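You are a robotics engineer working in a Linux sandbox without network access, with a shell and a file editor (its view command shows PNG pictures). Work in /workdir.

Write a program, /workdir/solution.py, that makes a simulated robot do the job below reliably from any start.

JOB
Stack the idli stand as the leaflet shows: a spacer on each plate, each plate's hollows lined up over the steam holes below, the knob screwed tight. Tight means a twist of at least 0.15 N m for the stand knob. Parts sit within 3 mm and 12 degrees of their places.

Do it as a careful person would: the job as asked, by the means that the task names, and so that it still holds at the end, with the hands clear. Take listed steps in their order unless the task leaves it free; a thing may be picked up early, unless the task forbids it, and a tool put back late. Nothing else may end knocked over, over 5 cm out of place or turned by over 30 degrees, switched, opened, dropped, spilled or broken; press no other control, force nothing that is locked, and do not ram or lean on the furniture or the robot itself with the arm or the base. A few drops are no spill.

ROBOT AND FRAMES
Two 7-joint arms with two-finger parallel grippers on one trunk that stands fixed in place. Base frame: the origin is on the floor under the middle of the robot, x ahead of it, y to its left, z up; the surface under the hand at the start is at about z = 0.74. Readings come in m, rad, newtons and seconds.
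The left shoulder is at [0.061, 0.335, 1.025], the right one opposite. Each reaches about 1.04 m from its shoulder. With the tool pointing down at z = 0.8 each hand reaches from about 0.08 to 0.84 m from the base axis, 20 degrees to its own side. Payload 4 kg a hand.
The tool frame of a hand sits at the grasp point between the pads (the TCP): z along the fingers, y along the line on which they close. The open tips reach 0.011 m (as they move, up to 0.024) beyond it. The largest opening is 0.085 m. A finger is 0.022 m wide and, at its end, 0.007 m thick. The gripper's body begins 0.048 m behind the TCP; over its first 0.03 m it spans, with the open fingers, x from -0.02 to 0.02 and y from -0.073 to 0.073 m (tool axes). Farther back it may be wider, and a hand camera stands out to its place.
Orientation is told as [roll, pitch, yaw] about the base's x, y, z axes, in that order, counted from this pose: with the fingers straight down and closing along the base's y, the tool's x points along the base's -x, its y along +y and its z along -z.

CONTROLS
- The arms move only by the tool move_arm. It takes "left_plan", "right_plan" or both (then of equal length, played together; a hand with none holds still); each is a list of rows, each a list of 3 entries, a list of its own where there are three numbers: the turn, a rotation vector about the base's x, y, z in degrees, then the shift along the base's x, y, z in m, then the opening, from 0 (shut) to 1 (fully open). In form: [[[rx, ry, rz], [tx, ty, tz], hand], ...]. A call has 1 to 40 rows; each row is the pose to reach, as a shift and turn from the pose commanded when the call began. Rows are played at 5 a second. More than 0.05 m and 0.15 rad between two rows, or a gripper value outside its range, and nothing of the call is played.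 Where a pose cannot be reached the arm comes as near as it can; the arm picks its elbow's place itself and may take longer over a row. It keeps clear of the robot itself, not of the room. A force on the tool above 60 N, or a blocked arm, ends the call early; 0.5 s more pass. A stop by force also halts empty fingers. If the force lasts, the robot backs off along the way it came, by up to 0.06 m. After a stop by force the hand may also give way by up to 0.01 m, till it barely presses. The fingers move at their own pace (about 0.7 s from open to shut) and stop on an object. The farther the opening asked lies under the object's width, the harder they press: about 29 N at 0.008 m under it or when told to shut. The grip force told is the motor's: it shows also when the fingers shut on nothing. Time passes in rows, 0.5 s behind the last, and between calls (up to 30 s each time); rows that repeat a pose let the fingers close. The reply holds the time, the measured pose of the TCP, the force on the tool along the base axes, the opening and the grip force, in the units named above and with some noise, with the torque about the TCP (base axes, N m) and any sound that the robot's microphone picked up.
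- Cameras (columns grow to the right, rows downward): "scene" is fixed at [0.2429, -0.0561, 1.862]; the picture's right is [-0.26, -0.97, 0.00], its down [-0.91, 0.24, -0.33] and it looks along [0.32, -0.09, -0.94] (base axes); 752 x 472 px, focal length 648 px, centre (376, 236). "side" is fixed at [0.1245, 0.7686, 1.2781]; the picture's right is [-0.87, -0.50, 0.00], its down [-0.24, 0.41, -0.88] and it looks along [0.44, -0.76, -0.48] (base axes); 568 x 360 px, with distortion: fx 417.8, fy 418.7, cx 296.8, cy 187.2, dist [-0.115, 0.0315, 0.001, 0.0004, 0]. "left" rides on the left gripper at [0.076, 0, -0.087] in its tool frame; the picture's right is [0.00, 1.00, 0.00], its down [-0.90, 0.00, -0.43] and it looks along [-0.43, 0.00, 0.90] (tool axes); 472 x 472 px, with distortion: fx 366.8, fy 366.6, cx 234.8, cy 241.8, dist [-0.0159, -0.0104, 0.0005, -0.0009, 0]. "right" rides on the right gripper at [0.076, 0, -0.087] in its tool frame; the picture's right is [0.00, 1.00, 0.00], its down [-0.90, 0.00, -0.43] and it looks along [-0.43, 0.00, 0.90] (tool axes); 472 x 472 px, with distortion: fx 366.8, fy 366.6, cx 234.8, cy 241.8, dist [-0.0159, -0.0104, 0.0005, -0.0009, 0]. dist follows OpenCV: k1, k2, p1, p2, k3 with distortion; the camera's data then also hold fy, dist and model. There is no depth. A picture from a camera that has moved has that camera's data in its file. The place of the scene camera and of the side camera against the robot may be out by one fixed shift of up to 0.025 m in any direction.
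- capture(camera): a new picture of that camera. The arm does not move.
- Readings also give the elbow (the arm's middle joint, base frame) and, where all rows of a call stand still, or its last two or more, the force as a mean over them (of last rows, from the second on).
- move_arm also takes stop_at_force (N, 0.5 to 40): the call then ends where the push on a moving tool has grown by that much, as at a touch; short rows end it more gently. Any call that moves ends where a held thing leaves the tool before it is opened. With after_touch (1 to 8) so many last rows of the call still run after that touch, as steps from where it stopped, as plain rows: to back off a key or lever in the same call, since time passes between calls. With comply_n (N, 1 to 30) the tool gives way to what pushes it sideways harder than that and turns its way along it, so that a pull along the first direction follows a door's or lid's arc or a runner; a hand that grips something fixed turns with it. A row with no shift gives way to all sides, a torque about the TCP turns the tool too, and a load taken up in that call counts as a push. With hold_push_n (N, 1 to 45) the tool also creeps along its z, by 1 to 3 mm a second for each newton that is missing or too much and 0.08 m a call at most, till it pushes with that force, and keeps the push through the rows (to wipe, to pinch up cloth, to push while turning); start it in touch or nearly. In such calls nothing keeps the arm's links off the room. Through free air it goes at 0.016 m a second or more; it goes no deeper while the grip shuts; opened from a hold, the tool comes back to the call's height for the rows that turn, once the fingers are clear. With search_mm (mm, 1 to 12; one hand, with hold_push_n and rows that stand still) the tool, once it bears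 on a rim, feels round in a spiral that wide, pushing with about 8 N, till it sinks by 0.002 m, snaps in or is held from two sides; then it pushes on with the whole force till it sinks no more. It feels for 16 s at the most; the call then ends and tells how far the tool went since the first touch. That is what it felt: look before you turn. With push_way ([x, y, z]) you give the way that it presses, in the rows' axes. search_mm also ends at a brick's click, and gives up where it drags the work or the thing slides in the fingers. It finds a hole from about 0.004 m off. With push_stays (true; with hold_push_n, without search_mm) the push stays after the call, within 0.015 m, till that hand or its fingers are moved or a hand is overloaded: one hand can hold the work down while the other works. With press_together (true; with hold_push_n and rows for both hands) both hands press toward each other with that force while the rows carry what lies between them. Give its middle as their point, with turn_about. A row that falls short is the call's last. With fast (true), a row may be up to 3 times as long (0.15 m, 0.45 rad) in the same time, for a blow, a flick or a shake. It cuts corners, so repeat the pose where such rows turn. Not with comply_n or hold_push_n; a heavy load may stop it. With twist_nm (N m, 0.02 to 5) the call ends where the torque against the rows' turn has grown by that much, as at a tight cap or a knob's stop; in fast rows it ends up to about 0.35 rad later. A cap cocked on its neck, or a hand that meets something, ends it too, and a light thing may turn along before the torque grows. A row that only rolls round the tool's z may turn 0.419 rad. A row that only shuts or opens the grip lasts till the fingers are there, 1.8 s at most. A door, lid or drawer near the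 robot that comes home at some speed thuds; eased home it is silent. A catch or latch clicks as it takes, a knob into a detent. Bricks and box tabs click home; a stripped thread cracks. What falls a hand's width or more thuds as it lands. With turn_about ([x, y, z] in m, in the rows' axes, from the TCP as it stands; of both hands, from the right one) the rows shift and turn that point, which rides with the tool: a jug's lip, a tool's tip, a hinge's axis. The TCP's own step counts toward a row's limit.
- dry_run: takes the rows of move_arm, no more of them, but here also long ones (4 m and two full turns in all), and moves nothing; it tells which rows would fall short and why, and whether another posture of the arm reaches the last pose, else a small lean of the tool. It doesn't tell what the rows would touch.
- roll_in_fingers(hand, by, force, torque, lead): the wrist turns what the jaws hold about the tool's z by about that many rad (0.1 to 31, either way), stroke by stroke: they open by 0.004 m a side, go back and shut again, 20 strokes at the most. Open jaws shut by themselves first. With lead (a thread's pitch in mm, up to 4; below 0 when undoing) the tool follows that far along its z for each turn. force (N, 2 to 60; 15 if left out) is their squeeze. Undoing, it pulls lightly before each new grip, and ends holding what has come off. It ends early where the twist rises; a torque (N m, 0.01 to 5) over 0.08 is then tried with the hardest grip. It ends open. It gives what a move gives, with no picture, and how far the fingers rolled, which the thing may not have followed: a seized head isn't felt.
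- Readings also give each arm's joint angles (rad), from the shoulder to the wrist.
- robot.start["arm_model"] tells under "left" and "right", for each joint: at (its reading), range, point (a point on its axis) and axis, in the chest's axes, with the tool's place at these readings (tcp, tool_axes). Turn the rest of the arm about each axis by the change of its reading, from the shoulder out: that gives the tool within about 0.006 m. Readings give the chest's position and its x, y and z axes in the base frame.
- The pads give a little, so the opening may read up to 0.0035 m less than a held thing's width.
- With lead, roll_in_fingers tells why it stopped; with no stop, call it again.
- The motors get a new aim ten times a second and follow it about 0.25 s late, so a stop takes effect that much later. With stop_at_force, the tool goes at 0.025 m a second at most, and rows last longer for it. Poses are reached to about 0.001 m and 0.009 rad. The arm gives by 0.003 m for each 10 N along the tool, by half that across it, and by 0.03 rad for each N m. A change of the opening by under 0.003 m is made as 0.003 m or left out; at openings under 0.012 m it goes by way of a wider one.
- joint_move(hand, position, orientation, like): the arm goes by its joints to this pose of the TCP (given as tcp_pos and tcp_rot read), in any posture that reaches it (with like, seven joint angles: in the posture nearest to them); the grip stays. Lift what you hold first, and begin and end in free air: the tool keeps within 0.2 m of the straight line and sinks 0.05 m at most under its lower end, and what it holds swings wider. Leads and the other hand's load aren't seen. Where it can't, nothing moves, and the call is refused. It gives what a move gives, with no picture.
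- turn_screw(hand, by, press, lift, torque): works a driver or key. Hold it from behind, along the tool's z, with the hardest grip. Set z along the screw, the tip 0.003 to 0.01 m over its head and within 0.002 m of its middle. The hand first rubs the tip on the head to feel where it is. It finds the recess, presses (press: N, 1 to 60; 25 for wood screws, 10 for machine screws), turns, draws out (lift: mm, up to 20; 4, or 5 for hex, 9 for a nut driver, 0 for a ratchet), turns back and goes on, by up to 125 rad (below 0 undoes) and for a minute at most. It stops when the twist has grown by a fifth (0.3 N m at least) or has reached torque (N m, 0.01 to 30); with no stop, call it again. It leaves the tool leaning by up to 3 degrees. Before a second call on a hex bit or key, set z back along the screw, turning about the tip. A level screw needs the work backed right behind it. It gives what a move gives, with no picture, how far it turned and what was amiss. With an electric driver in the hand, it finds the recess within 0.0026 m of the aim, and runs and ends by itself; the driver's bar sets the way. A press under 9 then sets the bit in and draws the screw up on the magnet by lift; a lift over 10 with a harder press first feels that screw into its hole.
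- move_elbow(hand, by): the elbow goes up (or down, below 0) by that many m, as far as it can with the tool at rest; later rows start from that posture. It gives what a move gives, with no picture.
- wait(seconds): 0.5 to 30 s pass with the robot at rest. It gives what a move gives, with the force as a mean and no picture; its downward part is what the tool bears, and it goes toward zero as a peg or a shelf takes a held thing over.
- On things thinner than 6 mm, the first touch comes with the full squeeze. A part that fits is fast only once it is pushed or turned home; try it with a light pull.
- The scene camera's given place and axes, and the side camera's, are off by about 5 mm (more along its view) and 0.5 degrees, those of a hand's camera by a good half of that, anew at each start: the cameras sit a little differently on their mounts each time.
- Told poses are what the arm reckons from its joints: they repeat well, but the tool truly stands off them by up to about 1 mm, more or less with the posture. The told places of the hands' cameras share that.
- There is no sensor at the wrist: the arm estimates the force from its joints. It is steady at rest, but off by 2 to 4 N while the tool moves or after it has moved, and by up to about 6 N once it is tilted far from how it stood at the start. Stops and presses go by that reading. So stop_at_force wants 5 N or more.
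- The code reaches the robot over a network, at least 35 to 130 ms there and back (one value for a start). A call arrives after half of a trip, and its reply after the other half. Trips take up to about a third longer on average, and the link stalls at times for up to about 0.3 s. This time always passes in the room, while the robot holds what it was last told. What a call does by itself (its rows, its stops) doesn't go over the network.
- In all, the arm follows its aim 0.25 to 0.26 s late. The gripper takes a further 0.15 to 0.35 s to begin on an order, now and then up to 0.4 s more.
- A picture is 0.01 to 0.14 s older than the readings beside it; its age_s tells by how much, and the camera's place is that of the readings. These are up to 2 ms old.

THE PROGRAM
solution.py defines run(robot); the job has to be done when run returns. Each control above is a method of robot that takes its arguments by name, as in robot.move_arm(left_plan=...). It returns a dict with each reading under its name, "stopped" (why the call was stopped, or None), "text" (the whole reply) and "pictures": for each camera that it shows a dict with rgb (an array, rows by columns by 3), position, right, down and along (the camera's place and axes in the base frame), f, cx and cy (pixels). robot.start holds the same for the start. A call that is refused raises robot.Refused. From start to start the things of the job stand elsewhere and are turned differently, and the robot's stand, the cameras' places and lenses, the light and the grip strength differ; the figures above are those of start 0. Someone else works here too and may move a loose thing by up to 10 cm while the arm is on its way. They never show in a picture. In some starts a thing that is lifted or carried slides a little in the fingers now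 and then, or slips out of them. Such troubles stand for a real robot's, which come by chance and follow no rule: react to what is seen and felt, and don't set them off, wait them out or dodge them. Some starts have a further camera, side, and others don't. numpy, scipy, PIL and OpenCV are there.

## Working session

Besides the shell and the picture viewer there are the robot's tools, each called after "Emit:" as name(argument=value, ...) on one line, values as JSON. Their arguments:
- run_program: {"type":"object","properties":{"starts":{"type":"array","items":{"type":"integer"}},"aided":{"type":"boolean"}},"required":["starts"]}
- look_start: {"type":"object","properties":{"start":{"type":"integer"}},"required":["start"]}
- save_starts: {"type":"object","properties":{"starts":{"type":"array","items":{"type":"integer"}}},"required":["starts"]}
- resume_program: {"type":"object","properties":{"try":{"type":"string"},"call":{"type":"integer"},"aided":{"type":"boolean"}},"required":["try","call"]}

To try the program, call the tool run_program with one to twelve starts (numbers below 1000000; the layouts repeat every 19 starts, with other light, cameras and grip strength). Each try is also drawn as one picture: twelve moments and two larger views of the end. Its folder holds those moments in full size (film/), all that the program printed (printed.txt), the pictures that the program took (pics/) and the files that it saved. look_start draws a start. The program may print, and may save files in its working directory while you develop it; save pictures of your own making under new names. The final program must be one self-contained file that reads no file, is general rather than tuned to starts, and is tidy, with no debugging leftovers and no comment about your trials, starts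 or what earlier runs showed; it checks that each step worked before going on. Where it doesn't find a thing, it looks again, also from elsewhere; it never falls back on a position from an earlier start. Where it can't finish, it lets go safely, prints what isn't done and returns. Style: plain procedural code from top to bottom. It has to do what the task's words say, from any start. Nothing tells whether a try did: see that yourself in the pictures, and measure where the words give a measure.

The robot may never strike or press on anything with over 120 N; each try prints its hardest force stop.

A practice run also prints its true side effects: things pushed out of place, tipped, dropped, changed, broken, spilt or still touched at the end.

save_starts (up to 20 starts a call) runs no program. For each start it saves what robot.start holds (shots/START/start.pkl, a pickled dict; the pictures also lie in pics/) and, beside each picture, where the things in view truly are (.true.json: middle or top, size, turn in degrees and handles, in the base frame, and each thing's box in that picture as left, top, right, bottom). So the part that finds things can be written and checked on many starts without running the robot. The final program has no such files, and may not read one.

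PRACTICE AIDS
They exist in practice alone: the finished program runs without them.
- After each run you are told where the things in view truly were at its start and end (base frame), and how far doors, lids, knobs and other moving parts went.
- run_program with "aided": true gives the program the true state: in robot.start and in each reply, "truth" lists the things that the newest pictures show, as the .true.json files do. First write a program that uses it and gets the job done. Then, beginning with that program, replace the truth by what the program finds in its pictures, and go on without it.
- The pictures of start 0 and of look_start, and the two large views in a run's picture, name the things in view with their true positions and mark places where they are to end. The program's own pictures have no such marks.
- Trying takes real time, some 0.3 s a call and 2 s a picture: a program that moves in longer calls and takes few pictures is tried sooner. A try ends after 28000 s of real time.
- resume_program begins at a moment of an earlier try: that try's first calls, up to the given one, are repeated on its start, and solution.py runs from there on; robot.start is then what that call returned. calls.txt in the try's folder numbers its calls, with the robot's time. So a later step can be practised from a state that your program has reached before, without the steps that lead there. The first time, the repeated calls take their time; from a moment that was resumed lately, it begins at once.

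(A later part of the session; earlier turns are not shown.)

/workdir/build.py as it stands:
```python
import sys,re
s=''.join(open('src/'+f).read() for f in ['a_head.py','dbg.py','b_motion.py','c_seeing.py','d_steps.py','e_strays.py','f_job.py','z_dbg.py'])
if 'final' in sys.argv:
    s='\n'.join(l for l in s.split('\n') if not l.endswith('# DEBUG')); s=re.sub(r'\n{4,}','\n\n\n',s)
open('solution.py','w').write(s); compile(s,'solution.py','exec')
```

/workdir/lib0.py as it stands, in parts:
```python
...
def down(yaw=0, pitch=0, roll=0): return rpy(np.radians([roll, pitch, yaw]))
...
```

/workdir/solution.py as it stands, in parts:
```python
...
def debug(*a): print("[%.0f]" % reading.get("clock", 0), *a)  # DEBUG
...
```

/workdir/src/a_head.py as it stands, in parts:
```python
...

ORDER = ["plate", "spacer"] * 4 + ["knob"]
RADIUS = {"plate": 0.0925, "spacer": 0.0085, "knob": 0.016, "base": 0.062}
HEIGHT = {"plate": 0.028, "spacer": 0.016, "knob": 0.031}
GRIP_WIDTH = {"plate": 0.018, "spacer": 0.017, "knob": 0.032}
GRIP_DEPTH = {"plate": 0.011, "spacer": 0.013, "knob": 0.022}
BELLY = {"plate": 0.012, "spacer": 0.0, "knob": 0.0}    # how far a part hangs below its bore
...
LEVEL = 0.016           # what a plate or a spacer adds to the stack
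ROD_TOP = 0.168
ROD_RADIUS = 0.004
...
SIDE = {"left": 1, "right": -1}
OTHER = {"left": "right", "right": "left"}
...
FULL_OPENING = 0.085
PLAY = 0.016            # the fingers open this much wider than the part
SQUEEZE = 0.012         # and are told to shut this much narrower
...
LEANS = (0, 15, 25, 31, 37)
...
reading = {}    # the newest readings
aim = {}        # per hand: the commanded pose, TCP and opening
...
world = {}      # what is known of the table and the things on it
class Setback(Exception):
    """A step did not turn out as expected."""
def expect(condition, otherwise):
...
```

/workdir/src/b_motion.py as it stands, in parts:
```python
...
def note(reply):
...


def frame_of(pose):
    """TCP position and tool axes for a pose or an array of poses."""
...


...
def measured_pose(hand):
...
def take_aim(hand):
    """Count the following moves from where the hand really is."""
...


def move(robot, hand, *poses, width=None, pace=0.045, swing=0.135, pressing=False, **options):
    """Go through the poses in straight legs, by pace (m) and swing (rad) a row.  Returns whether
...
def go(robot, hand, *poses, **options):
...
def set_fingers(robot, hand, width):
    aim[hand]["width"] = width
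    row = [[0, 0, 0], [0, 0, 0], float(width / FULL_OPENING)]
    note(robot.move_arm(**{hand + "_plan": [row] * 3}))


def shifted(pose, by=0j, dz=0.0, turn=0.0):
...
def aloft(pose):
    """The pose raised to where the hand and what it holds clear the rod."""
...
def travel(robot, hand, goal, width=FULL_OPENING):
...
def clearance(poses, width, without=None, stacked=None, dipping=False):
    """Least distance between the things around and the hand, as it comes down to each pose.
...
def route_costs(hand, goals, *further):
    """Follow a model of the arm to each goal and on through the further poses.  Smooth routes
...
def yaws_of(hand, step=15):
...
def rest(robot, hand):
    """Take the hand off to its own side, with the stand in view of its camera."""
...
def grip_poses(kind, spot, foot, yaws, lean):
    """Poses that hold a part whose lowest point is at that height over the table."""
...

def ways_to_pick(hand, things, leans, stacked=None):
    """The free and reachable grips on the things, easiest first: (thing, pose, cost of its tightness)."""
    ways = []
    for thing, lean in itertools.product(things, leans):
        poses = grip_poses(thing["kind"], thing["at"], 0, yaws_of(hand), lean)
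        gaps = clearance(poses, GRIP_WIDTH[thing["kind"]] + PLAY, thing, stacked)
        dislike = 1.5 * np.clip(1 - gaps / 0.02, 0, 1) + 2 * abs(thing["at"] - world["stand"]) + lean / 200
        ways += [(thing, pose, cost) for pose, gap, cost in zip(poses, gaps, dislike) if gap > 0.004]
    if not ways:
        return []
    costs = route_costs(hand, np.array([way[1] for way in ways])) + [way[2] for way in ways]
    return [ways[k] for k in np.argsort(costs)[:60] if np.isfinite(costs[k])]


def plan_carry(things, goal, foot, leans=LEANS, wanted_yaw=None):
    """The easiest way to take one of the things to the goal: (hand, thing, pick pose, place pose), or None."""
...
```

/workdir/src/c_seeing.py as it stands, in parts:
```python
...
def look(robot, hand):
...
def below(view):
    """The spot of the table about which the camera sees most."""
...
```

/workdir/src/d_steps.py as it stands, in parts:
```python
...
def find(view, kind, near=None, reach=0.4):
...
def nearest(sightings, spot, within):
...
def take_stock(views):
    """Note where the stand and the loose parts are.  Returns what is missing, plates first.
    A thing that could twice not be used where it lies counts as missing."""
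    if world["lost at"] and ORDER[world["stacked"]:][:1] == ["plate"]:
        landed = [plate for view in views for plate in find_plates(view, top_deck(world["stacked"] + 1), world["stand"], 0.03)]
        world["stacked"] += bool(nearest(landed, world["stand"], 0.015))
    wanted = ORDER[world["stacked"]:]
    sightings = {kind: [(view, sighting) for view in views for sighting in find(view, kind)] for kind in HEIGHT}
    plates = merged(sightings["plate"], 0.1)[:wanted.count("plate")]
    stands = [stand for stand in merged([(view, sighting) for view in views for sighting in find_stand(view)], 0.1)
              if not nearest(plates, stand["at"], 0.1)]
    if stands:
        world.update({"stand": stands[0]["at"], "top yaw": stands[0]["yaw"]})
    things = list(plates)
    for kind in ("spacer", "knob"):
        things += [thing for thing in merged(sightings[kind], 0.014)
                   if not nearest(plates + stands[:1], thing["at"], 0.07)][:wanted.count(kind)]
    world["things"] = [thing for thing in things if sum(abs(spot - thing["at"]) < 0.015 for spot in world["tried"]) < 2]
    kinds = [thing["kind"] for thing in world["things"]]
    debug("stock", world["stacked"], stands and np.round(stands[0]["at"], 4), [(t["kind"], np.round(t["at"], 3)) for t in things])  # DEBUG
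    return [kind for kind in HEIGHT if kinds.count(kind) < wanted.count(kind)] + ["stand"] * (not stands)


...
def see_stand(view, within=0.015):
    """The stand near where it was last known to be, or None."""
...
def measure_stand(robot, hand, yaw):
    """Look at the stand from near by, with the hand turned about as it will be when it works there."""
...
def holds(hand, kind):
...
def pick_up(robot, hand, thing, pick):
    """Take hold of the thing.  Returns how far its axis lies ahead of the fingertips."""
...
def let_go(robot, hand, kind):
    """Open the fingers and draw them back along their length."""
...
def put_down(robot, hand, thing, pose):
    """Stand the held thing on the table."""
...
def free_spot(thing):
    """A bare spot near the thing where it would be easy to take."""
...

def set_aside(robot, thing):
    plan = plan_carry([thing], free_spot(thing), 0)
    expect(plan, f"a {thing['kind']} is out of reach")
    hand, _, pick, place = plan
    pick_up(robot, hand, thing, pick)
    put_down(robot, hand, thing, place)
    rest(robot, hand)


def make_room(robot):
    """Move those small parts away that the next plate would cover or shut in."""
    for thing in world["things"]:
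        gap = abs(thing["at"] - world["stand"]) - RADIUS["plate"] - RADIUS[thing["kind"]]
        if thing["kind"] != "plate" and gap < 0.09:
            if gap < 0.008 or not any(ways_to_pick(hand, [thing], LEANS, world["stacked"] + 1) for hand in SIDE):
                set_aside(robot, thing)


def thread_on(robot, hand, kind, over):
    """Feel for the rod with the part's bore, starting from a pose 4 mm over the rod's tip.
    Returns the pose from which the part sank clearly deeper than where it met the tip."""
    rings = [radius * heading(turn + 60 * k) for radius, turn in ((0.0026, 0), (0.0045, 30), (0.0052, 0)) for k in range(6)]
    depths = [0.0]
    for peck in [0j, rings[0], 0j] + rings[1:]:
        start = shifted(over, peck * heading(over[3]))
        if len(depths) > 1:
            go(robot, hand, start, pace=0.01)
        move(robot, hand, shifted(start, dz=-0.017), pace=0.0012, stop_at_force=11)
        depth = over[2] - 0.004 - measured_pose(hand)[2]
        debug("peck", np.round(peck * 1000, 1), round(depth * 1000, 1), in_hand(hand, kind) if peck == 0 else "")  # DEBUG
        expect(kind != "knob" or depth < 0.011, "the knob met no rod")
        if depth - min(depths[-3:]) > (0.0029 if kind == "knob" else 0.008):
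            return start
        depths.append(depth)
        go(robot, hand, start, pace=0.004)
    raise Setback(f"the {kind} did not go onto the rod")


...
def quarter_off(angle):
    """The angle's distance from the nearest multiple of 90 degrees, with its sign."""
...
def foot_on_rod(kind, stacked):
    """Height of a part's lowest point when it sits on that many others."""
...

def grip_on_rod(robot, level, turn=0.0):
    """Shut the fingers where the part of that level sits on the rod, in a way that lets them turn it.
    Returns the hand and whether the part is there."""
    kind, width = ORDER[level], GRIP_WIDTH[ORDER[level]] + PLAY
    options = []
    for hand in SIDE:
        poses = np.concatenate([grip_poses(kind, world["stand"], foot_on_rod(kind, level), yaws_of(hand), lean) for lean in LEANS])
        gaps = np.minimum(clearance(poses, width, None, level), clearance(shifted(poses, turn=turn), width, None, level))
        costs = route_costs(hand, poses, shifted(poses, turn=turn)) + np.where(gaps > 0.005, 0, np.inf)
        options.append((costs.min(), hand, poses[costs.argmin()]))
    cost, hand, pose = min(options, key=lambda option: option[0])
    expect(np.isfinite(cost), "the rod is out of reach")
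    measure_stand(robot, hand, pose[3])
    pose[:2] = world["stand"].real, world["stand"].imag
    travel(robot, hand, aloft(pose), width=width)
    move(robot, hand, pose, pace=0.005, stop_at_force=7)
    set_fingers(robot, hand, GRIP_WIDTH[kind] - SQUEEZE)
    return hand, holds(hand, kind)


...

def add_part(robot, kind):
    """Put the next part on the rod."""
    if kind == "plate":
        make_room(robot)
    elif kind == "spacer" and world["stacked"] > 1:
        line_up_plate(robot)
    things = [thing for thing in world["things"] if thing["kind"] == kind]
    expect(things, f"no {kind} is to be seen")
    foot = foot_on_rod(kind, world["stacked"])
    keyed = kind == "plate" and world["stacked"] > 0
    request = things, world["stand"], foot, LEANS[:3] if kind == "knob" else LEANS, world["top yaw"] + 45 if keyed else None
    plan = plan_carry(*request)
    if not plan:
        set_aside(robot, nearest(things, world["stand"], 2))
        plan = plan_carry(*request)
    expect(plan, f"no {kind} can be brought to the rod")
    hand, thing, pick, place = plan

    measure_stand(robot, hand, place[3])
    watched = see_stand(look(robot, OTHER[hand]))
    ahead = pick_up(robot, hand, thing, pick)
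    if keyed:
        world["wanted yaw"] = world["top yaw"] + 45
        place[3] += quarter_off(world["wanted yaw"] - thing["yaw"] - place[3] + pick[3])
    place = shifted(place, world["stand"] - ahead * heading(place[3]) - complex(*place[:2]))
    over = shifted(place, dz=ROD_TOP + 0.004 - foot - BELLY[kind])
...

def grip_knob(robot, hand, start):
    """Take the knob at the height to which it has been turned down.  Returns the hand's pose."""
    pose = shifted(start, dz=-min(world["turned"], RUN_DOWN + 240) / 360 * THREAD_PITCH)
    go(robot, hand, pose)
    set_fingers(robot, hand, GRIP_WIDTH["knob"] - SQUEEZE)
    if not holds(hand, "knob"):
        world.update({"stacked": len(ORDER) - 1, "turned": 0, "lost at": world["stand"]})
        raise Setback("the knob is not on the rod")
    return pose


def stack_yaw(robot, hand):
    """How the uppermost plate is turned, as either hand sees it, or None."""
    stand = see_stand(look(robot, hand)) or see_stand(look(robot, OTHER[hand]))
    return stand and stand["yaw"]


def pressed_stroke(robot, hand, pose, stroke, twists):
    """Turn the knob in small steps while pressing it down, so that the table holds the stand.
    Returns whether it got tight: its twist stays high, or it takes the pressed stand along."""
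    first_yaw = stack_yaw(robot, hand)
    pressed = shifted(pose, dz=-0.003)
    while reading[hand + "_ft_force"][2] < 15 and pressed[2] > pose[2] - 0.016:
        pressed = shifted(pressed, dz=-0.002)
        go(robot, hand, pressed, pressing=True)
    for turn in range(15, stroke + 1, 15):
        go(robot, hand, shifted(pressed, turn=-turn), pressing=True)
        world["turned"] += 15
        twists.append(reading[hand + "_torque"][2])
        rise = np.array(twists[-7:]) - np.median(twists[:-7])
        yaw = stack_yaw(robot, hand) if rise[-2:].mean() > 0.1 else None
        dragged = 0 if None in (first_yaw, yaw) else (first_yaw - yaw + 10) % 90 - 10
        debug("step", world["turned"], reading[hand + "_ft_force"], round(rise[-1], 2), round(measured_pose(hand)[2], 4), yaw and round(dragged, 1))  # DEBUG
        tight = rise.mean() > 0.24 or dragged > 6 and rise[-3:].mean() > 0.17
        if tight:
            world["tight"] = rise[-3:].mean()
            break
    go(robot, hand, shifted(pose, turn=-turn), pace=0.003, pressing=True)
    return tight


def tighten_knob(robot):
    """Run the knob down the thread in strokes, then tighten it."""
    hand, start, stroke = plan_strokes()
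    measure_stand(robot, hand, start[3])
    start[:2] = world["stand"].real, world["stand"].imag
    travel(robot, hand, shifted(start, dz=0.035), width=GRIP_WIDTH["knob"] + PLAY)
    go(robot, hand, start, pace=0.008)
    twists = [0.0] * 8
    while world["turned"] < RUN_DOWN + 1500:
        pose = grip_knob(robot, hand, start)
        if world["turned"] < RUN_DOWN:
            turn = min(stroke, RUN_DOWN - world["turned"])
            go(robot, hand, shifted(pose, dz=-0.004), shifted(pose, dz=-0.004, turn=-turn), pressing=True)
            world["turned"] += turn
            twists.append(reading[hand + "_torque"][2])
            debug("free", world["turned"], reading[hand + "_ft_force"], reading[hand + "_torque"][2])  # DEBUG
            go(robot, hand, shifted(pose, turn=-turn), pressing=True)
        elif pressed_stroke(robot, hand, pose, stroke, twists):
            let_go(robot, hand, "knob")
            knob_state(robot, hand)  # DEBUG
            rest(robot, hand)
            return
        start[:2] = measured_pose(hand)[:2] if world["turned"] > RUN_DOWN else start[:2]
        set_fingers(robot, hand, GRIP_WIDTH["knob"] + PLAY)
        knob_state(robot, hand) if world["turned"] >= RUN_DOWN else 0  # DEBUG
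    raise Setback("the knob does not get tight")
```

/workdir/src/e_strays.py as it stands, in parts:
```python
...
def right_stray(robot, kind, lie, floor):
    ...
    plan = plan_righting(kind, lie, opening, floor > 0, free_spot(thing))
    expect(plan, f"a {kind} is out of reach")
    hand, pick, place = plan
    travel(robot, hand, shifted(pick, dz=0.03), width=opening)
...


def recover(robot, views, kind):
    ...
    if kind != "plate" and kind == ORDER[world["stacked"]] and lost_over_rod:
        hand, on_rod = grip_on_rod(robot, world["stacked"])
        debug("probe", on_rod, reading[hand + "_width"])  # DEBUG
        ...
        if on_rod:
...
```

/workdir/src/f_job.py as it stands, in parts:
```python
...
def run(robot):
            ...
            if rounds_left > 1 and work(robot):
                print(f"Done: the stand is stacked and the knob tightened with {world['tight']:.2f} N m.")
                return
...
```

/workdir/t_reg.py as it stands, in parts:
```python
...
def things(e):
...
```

```bash
cd /workdir && cp -r src src_ctx4 && python - <<'E'
import re
def sub(path, old, new):
    s=open(path).read(); assert s.count(old)==1, (path, old, s.count(old)); open(path,'w').write(s.replace(old,new))
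A,B,C,D,E,F=['src/'+f for f in ('a_head.py','b_motion.py','c_seeing.py','d_steps.py','e_strays.py','f_job.py')]
sub(A,'''ORDER = ["plate", "spacer"] * 4 + ["knob"]
''','''KINDS = ["plate", "spacer", "knob"]
ORDER = ["plate", "spacer"] * 4 + ["knob"]
''')
sub(A,'HEIGHT = {"plate": 0.028, "spacer": 0.016, "knob": 0.031}','HEIGHT = {"plate": 0.028, "spacer": 0.016, "knob": 0.031, "rod": 0.168}')
sub(A,'"spacer": 0.017, "knob": 0.032}','"spacer": 0.017, "knob": 0.032, "rod": 0.008}')
sub(A,'"spacer": 0.013, "knob": 0.022}','"spacer": 0.013, "knob": 0.022, "rod": 0.01}')
sub(A,'ROD_TOP = 0.168','ROD_TOP = HEIGHT["rod"]')
sub(B,'float(width / FULL_OPENING)]','float(np.clip(width / FULL_OPENING, 0, 1))]')
sub(B,'def ways_to_pick(hand, things, leans, stacked=None):','def ways_to_pick(hand, things, leans, stacked=None, margin=0.004):')
sub(B,'zip(poses, gaps, dislike) if gap > 0.004]','zip(poses, gaps, dislike) if gap > margin]')
sub(D,'find(view, kind)] for kind in HEIGHT}','find(view, kind)] for kind in KINDS}')
sub(D,'return [kind for kind in HEIGHT if','return [kind for kind in KINDS if')
s=open(D).read()
a=s.index('def set_aside'); b=s.index('def thread_on')
s=s[:a]+'''def set_aside(robot, thing):
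    """Move the thing to where it is easy to take.  Returns whether a hand could get at it."""
    plan = plan_carry([thing], free_spot(thing), 0)
    if plan:
        hand, _, pick, place = plan
        pick_up(robot, hand, thing, pick)
        put_down(robot, hand, thing, place)
        rest(robot, hand)
    return bool(plan)


def rim_gap(thing):
    """How far the thing is from the rim of the plates on the stand."""
    return abs(thing["at"] - world["stand"]) - RADIUS["plate"] - RADIUS[thing["kind"]]


def make_room(robot):
    """Move those small parts away that the plates would cover or shut in."""
    for thing in world["things"]:
        if thing["kind"] != "plate" and rim_gap(thing) < 0.09:
            if rim_gap(thing) < 0.02 or not any(ways_to_pick(hand, [thing], LEANS, len(ORDER), 0.009) for hand in SIDE):
                if not set_aside(robot, thing) and rim_gap(thing) < 0.008:
                    move_stand_from(robot, thing)


'''+s[b:]
a=s.index('def grip_on_rod'); b=s.index('def add_part')
s=s[:a]+'''def grip_on_rod(robot, kind, level, by=0j, turn=0.0):
    """Shut the fingers on the rod itself, or where a part of that level sits on it, in a way that
    lets them shift and turn it.  Returns the hand and whether the thing is there."""
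    width, foot = GRIP_WIDTH[kind] + PLAY, 0 if kind == "rod" else foot_on_rod(kind, level)
    options = []
    for hand in SIDE:
        poses = np.concatenate([grip_poses(kind, world["stand"], foot, yaws_of(hand), lean) for lean in LEANS])
        gaps = np.minimum(clearance(poses, width, None, level), clearance(shifted(poses, turn=turn), width, None, level))
        costs = route_costs(hand, poses, shifted(poses, by, turn=turn)) + np.where(gaps > 0.005, poses[:, 4] / 100, np.inf)
        options.append((costs.min(), hand, poses[costs.argmin()]))
    cost, hand, pose = min(options, key=lambda option: option[0])
    expect(np.isfinite(cost), "the rod is out of reach")
    measure_stand(robot, hand, pose[3])
    pose[:2] = world["stand"].real, world["stand"].imag
    travel(robot, hand, aloft(pose), width=width)
    move(robot, hand, pose, pace=0.005, stop_at_force=7)
    set_fingers(robot, hand, GRIP_WIDTH[kind] - SQUEEZE)
    return hand, holds(hand, kind)


def move_stand_from(robot, thing):
    """Carry the stand, just off the table, a little away from a part that it shuts in."""
    expect(rim_gap(thing) < 0.05, f"a {thing['kind']} is out of reach")
    spots = world["room"]
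    gaps = np.min([np.abs(spots - other["at"]) - RADIUS[other["kind"]] for other in world["things"] if other is not thing]
                  + [world["edge gap"]], 0) - RADIUS["plate"]
    gain = np.abs(spots - thing["at"]) - 5 * np.maximum(0.015 - gaps, 0)
    by = spots[np.where(np.abs(spots - world["stand"]) < 0.04, gain, -np.inf).argmax()] - world["stand"]
    hand, gripped = grip_on_rod(robot, "rod", world["stacked"], by)
    expect(gripped, "the fingers missed the rod")
    pose = aim[hand]["pose"]
    move(robot, hand, shifted(pose, dz=0.006), shifted(pose, by, 0.006), pace=0.004, stop_at_force=15)
    move(robot, hand, shifted(aim[hand]["pose"], dz=-0.012), pace=0.002, stop_at_force=9)
    let_go(robot, hand, "rod")
    raise Setback(f"the stand had to make way for a {thing['kind']}")


def stack_yaw(robot, hand):
    """How the uppermost plate is turned, as either hand sees it, or None."""
    stand = see_stand(look(robot, hand)) or see_stand(look(robot, OTHER[hand]))
    return stand and stand["yaw"]


def line_up_plate(robot):
    """Turn the uppermost plate until its hollows lie over the steam holes below."""
    for good_enough in (4, 4, 7):
        turn = quarter_off(world["wanted yaw"] - world["top yaw"])
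        debug("yaw off", round(turn, 1))  # DEBUG
        if abs(turn) < good_enough:
            return
        hand, gripped = grip_on_rod(robot, "plate", world["stacked"] - 1, turn=turn)
        expect(gripped, "the fingers missed the plate on the rod")
        # The plate may have turned a little as the fingers shut.
        turn += quarter_off(world["top yaw"] - (stack_yaw(robot, hand) or world["top yaw"]))
        pose = aim[hand]["pose"]
        go(robot, hand, shifted(pose, dz=0.003), shifted(pose, dz=0.003, turn=turn), shifted(pose, turn=turn), swing=0.06)
        let_go(robot, hand, "plate")
        measure_stand(robot, hand, pose[3])
        rest(robot, hand)
    raise Setback("the plate does not stay lined up")


'''+s[b:]
a=s.index('def stack_yaw', s.index('def grip_knob')); b=s.index('def tighten_knob')
s=s[:a]+'''def pressed_stroke(robot, hand, pose, stroke, twists):
    """Turn the knob in small steps while pressing it down, so that the table holds the stand.  The stroke
    ends early when the stand turns along or the fingers slide down.  Returns whether the knob is tight."""
    first_yaw = stack_yaw(robot, hand)
    pressed = shifted(pose, dz=-0.003)
    while reading[hand + "_ft_force"][2] < 15 and pressed[2] > pose[2] - 0.016:
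        pressed = shifted(pressed, dz=-0.002)
        go(robot, hand, pressed, pressing=True)
    for turn in range(15, stroke + 1, 15):
        go(robot, hand, shifted(pressed, turn=-turn), pressing=True)
        world["turned"] += 15
        twists.append(reading[hand + "_torque"][2])
        rise = np.array(twists[-7:]) - np.median(twists[:-7])
        yaw = stack_yaw(robot, hand) if rise[-2:].mean() > 0.07 else None
        dragged = None not in (first_yaw, yaw) and (first_yaw - yaw + 10) % 90 - 10 > 5
        debug("step", world["turned"], reading[hand + "_ft_force"], round(rise[-1], 2), round(measured_pose(hand)[2], 4), yaw and first_yaw and round((first_yaw - yaw + 10) % 90 - 10, 1))  # DEBUG
        world["twist"] = rise[-3:].mean()
        tight = rise.mean() > 0.24 or dragged and world["twist"] > 0.2
        if tight or dragged or turn > 30 and reading[hand + "_ft_force"][2] < 9:
            break
    go(robot, hand, shifted(pose, turn=-turn), pace=0.003, pressing=True)
    return tight


'''+s[b:]
open(D,'w').write(s)
sub(D,'''    if not plan:
        set_aside(robot, nearest(things, world["stand"], 2))
        plan = plan_carry(*request)
''','''    if not plan:
        things.sort(key=rim_gap, reverse=True)
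        if not any(set_aside(robot, thing) for thing in things):
            move_stand_from(robot, things[0])
        plan = plan_carry(*request)
''')
sub(E,'grip_on_rod(robot, world["stacked"])','grip_on_rod(robot, kind, world["stacked"])')
sub(E,'''    expect(plan, f"a {kind} is out of reach")
''','''    if not plan:
        move_stand_from(robot, thing)
''')
sub(F,"world['tight']","world['twist']")
E
cat > src/z_drop.py <<'E'
import random
PLAN = {}
def drop_test(robot, hand, kind, over, place):
    if "rnd" not in PLAN:
        PLAN["rnd"] = rnd = random.Random(int(robot.start["left_tcp_pos"][0] * 1e4) + SEED)
        PLAN["levels"] = LEVELS(rnd)
        debug("DROP PLAN", PLAN["levels"])
    if world["stacked"] not in PLAN["levels"]: return
    PLAN["levels"].remove(world["stacked"])
    share = SHARE(PLAN["rnd"], kind)
    steps, last = [], aim[hand]["pose"]
    for pose in np.array([aloft(last), aloft(over), over], float):
        turn = np.radians(np.hypot(*(pose - last)[3:]))
        rows = int(np.ceil(max((np.linalg.norm((pose - last)[:3]) + 0.03 * turn) / 0.045, turn / 0.135, 1)))
        speed = np.r_[0.5, np.ones(rows - 1), 0.5]
        steps += list(last + (pose - last) * (np.cumsum(speed) / speed.sum())[:, None]); last = pose
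    n = len(steps); steps = np.array(steps + [last] * 8)
    k0 = int(np.clip(round(share * n) - 1, 0, n + 2))
    tcps, axes = frame_of(steps[:k0 + 3])
    turns = Rotation.from_matrix(axes @ aim[hand]["axes"].T).as_rotvec(degrees=True)
    plan = [[t.tolist(), s.tolist(), (aim[hand]["width"] + (0.03 if k >= k0 else 0)) / FULL_OPENING] for k, (t, s) in enumerate(zip(turns, tcps - aim[hand]["tcp"]))]
    note(robot.move_arm(**{hand + "_plan": plan})); aim[hand]["width"] += 0.03
    take_aim(hand); note(robot.wait(seconds=2))
    debug("DROPPED", kind, k0, n, measured_pose(hand))
    raise Setback("forced drop")
E
cat > src/z_cfg.py <<'E'
SEED = 1
def LEVELS(rnd): return [rnd.choice([1, 3, 5, 7]), rnd.choice([0, 2, 4, 6, 8, 8])]
def SHARE(rnd, kind): return rnd.uniform(0.05, 1.2)
E
python build.py; cat src/z_drop.py src/z_cfg.py >> solution.py; python -m py_compile solution.py
```

```text
(no output)
```

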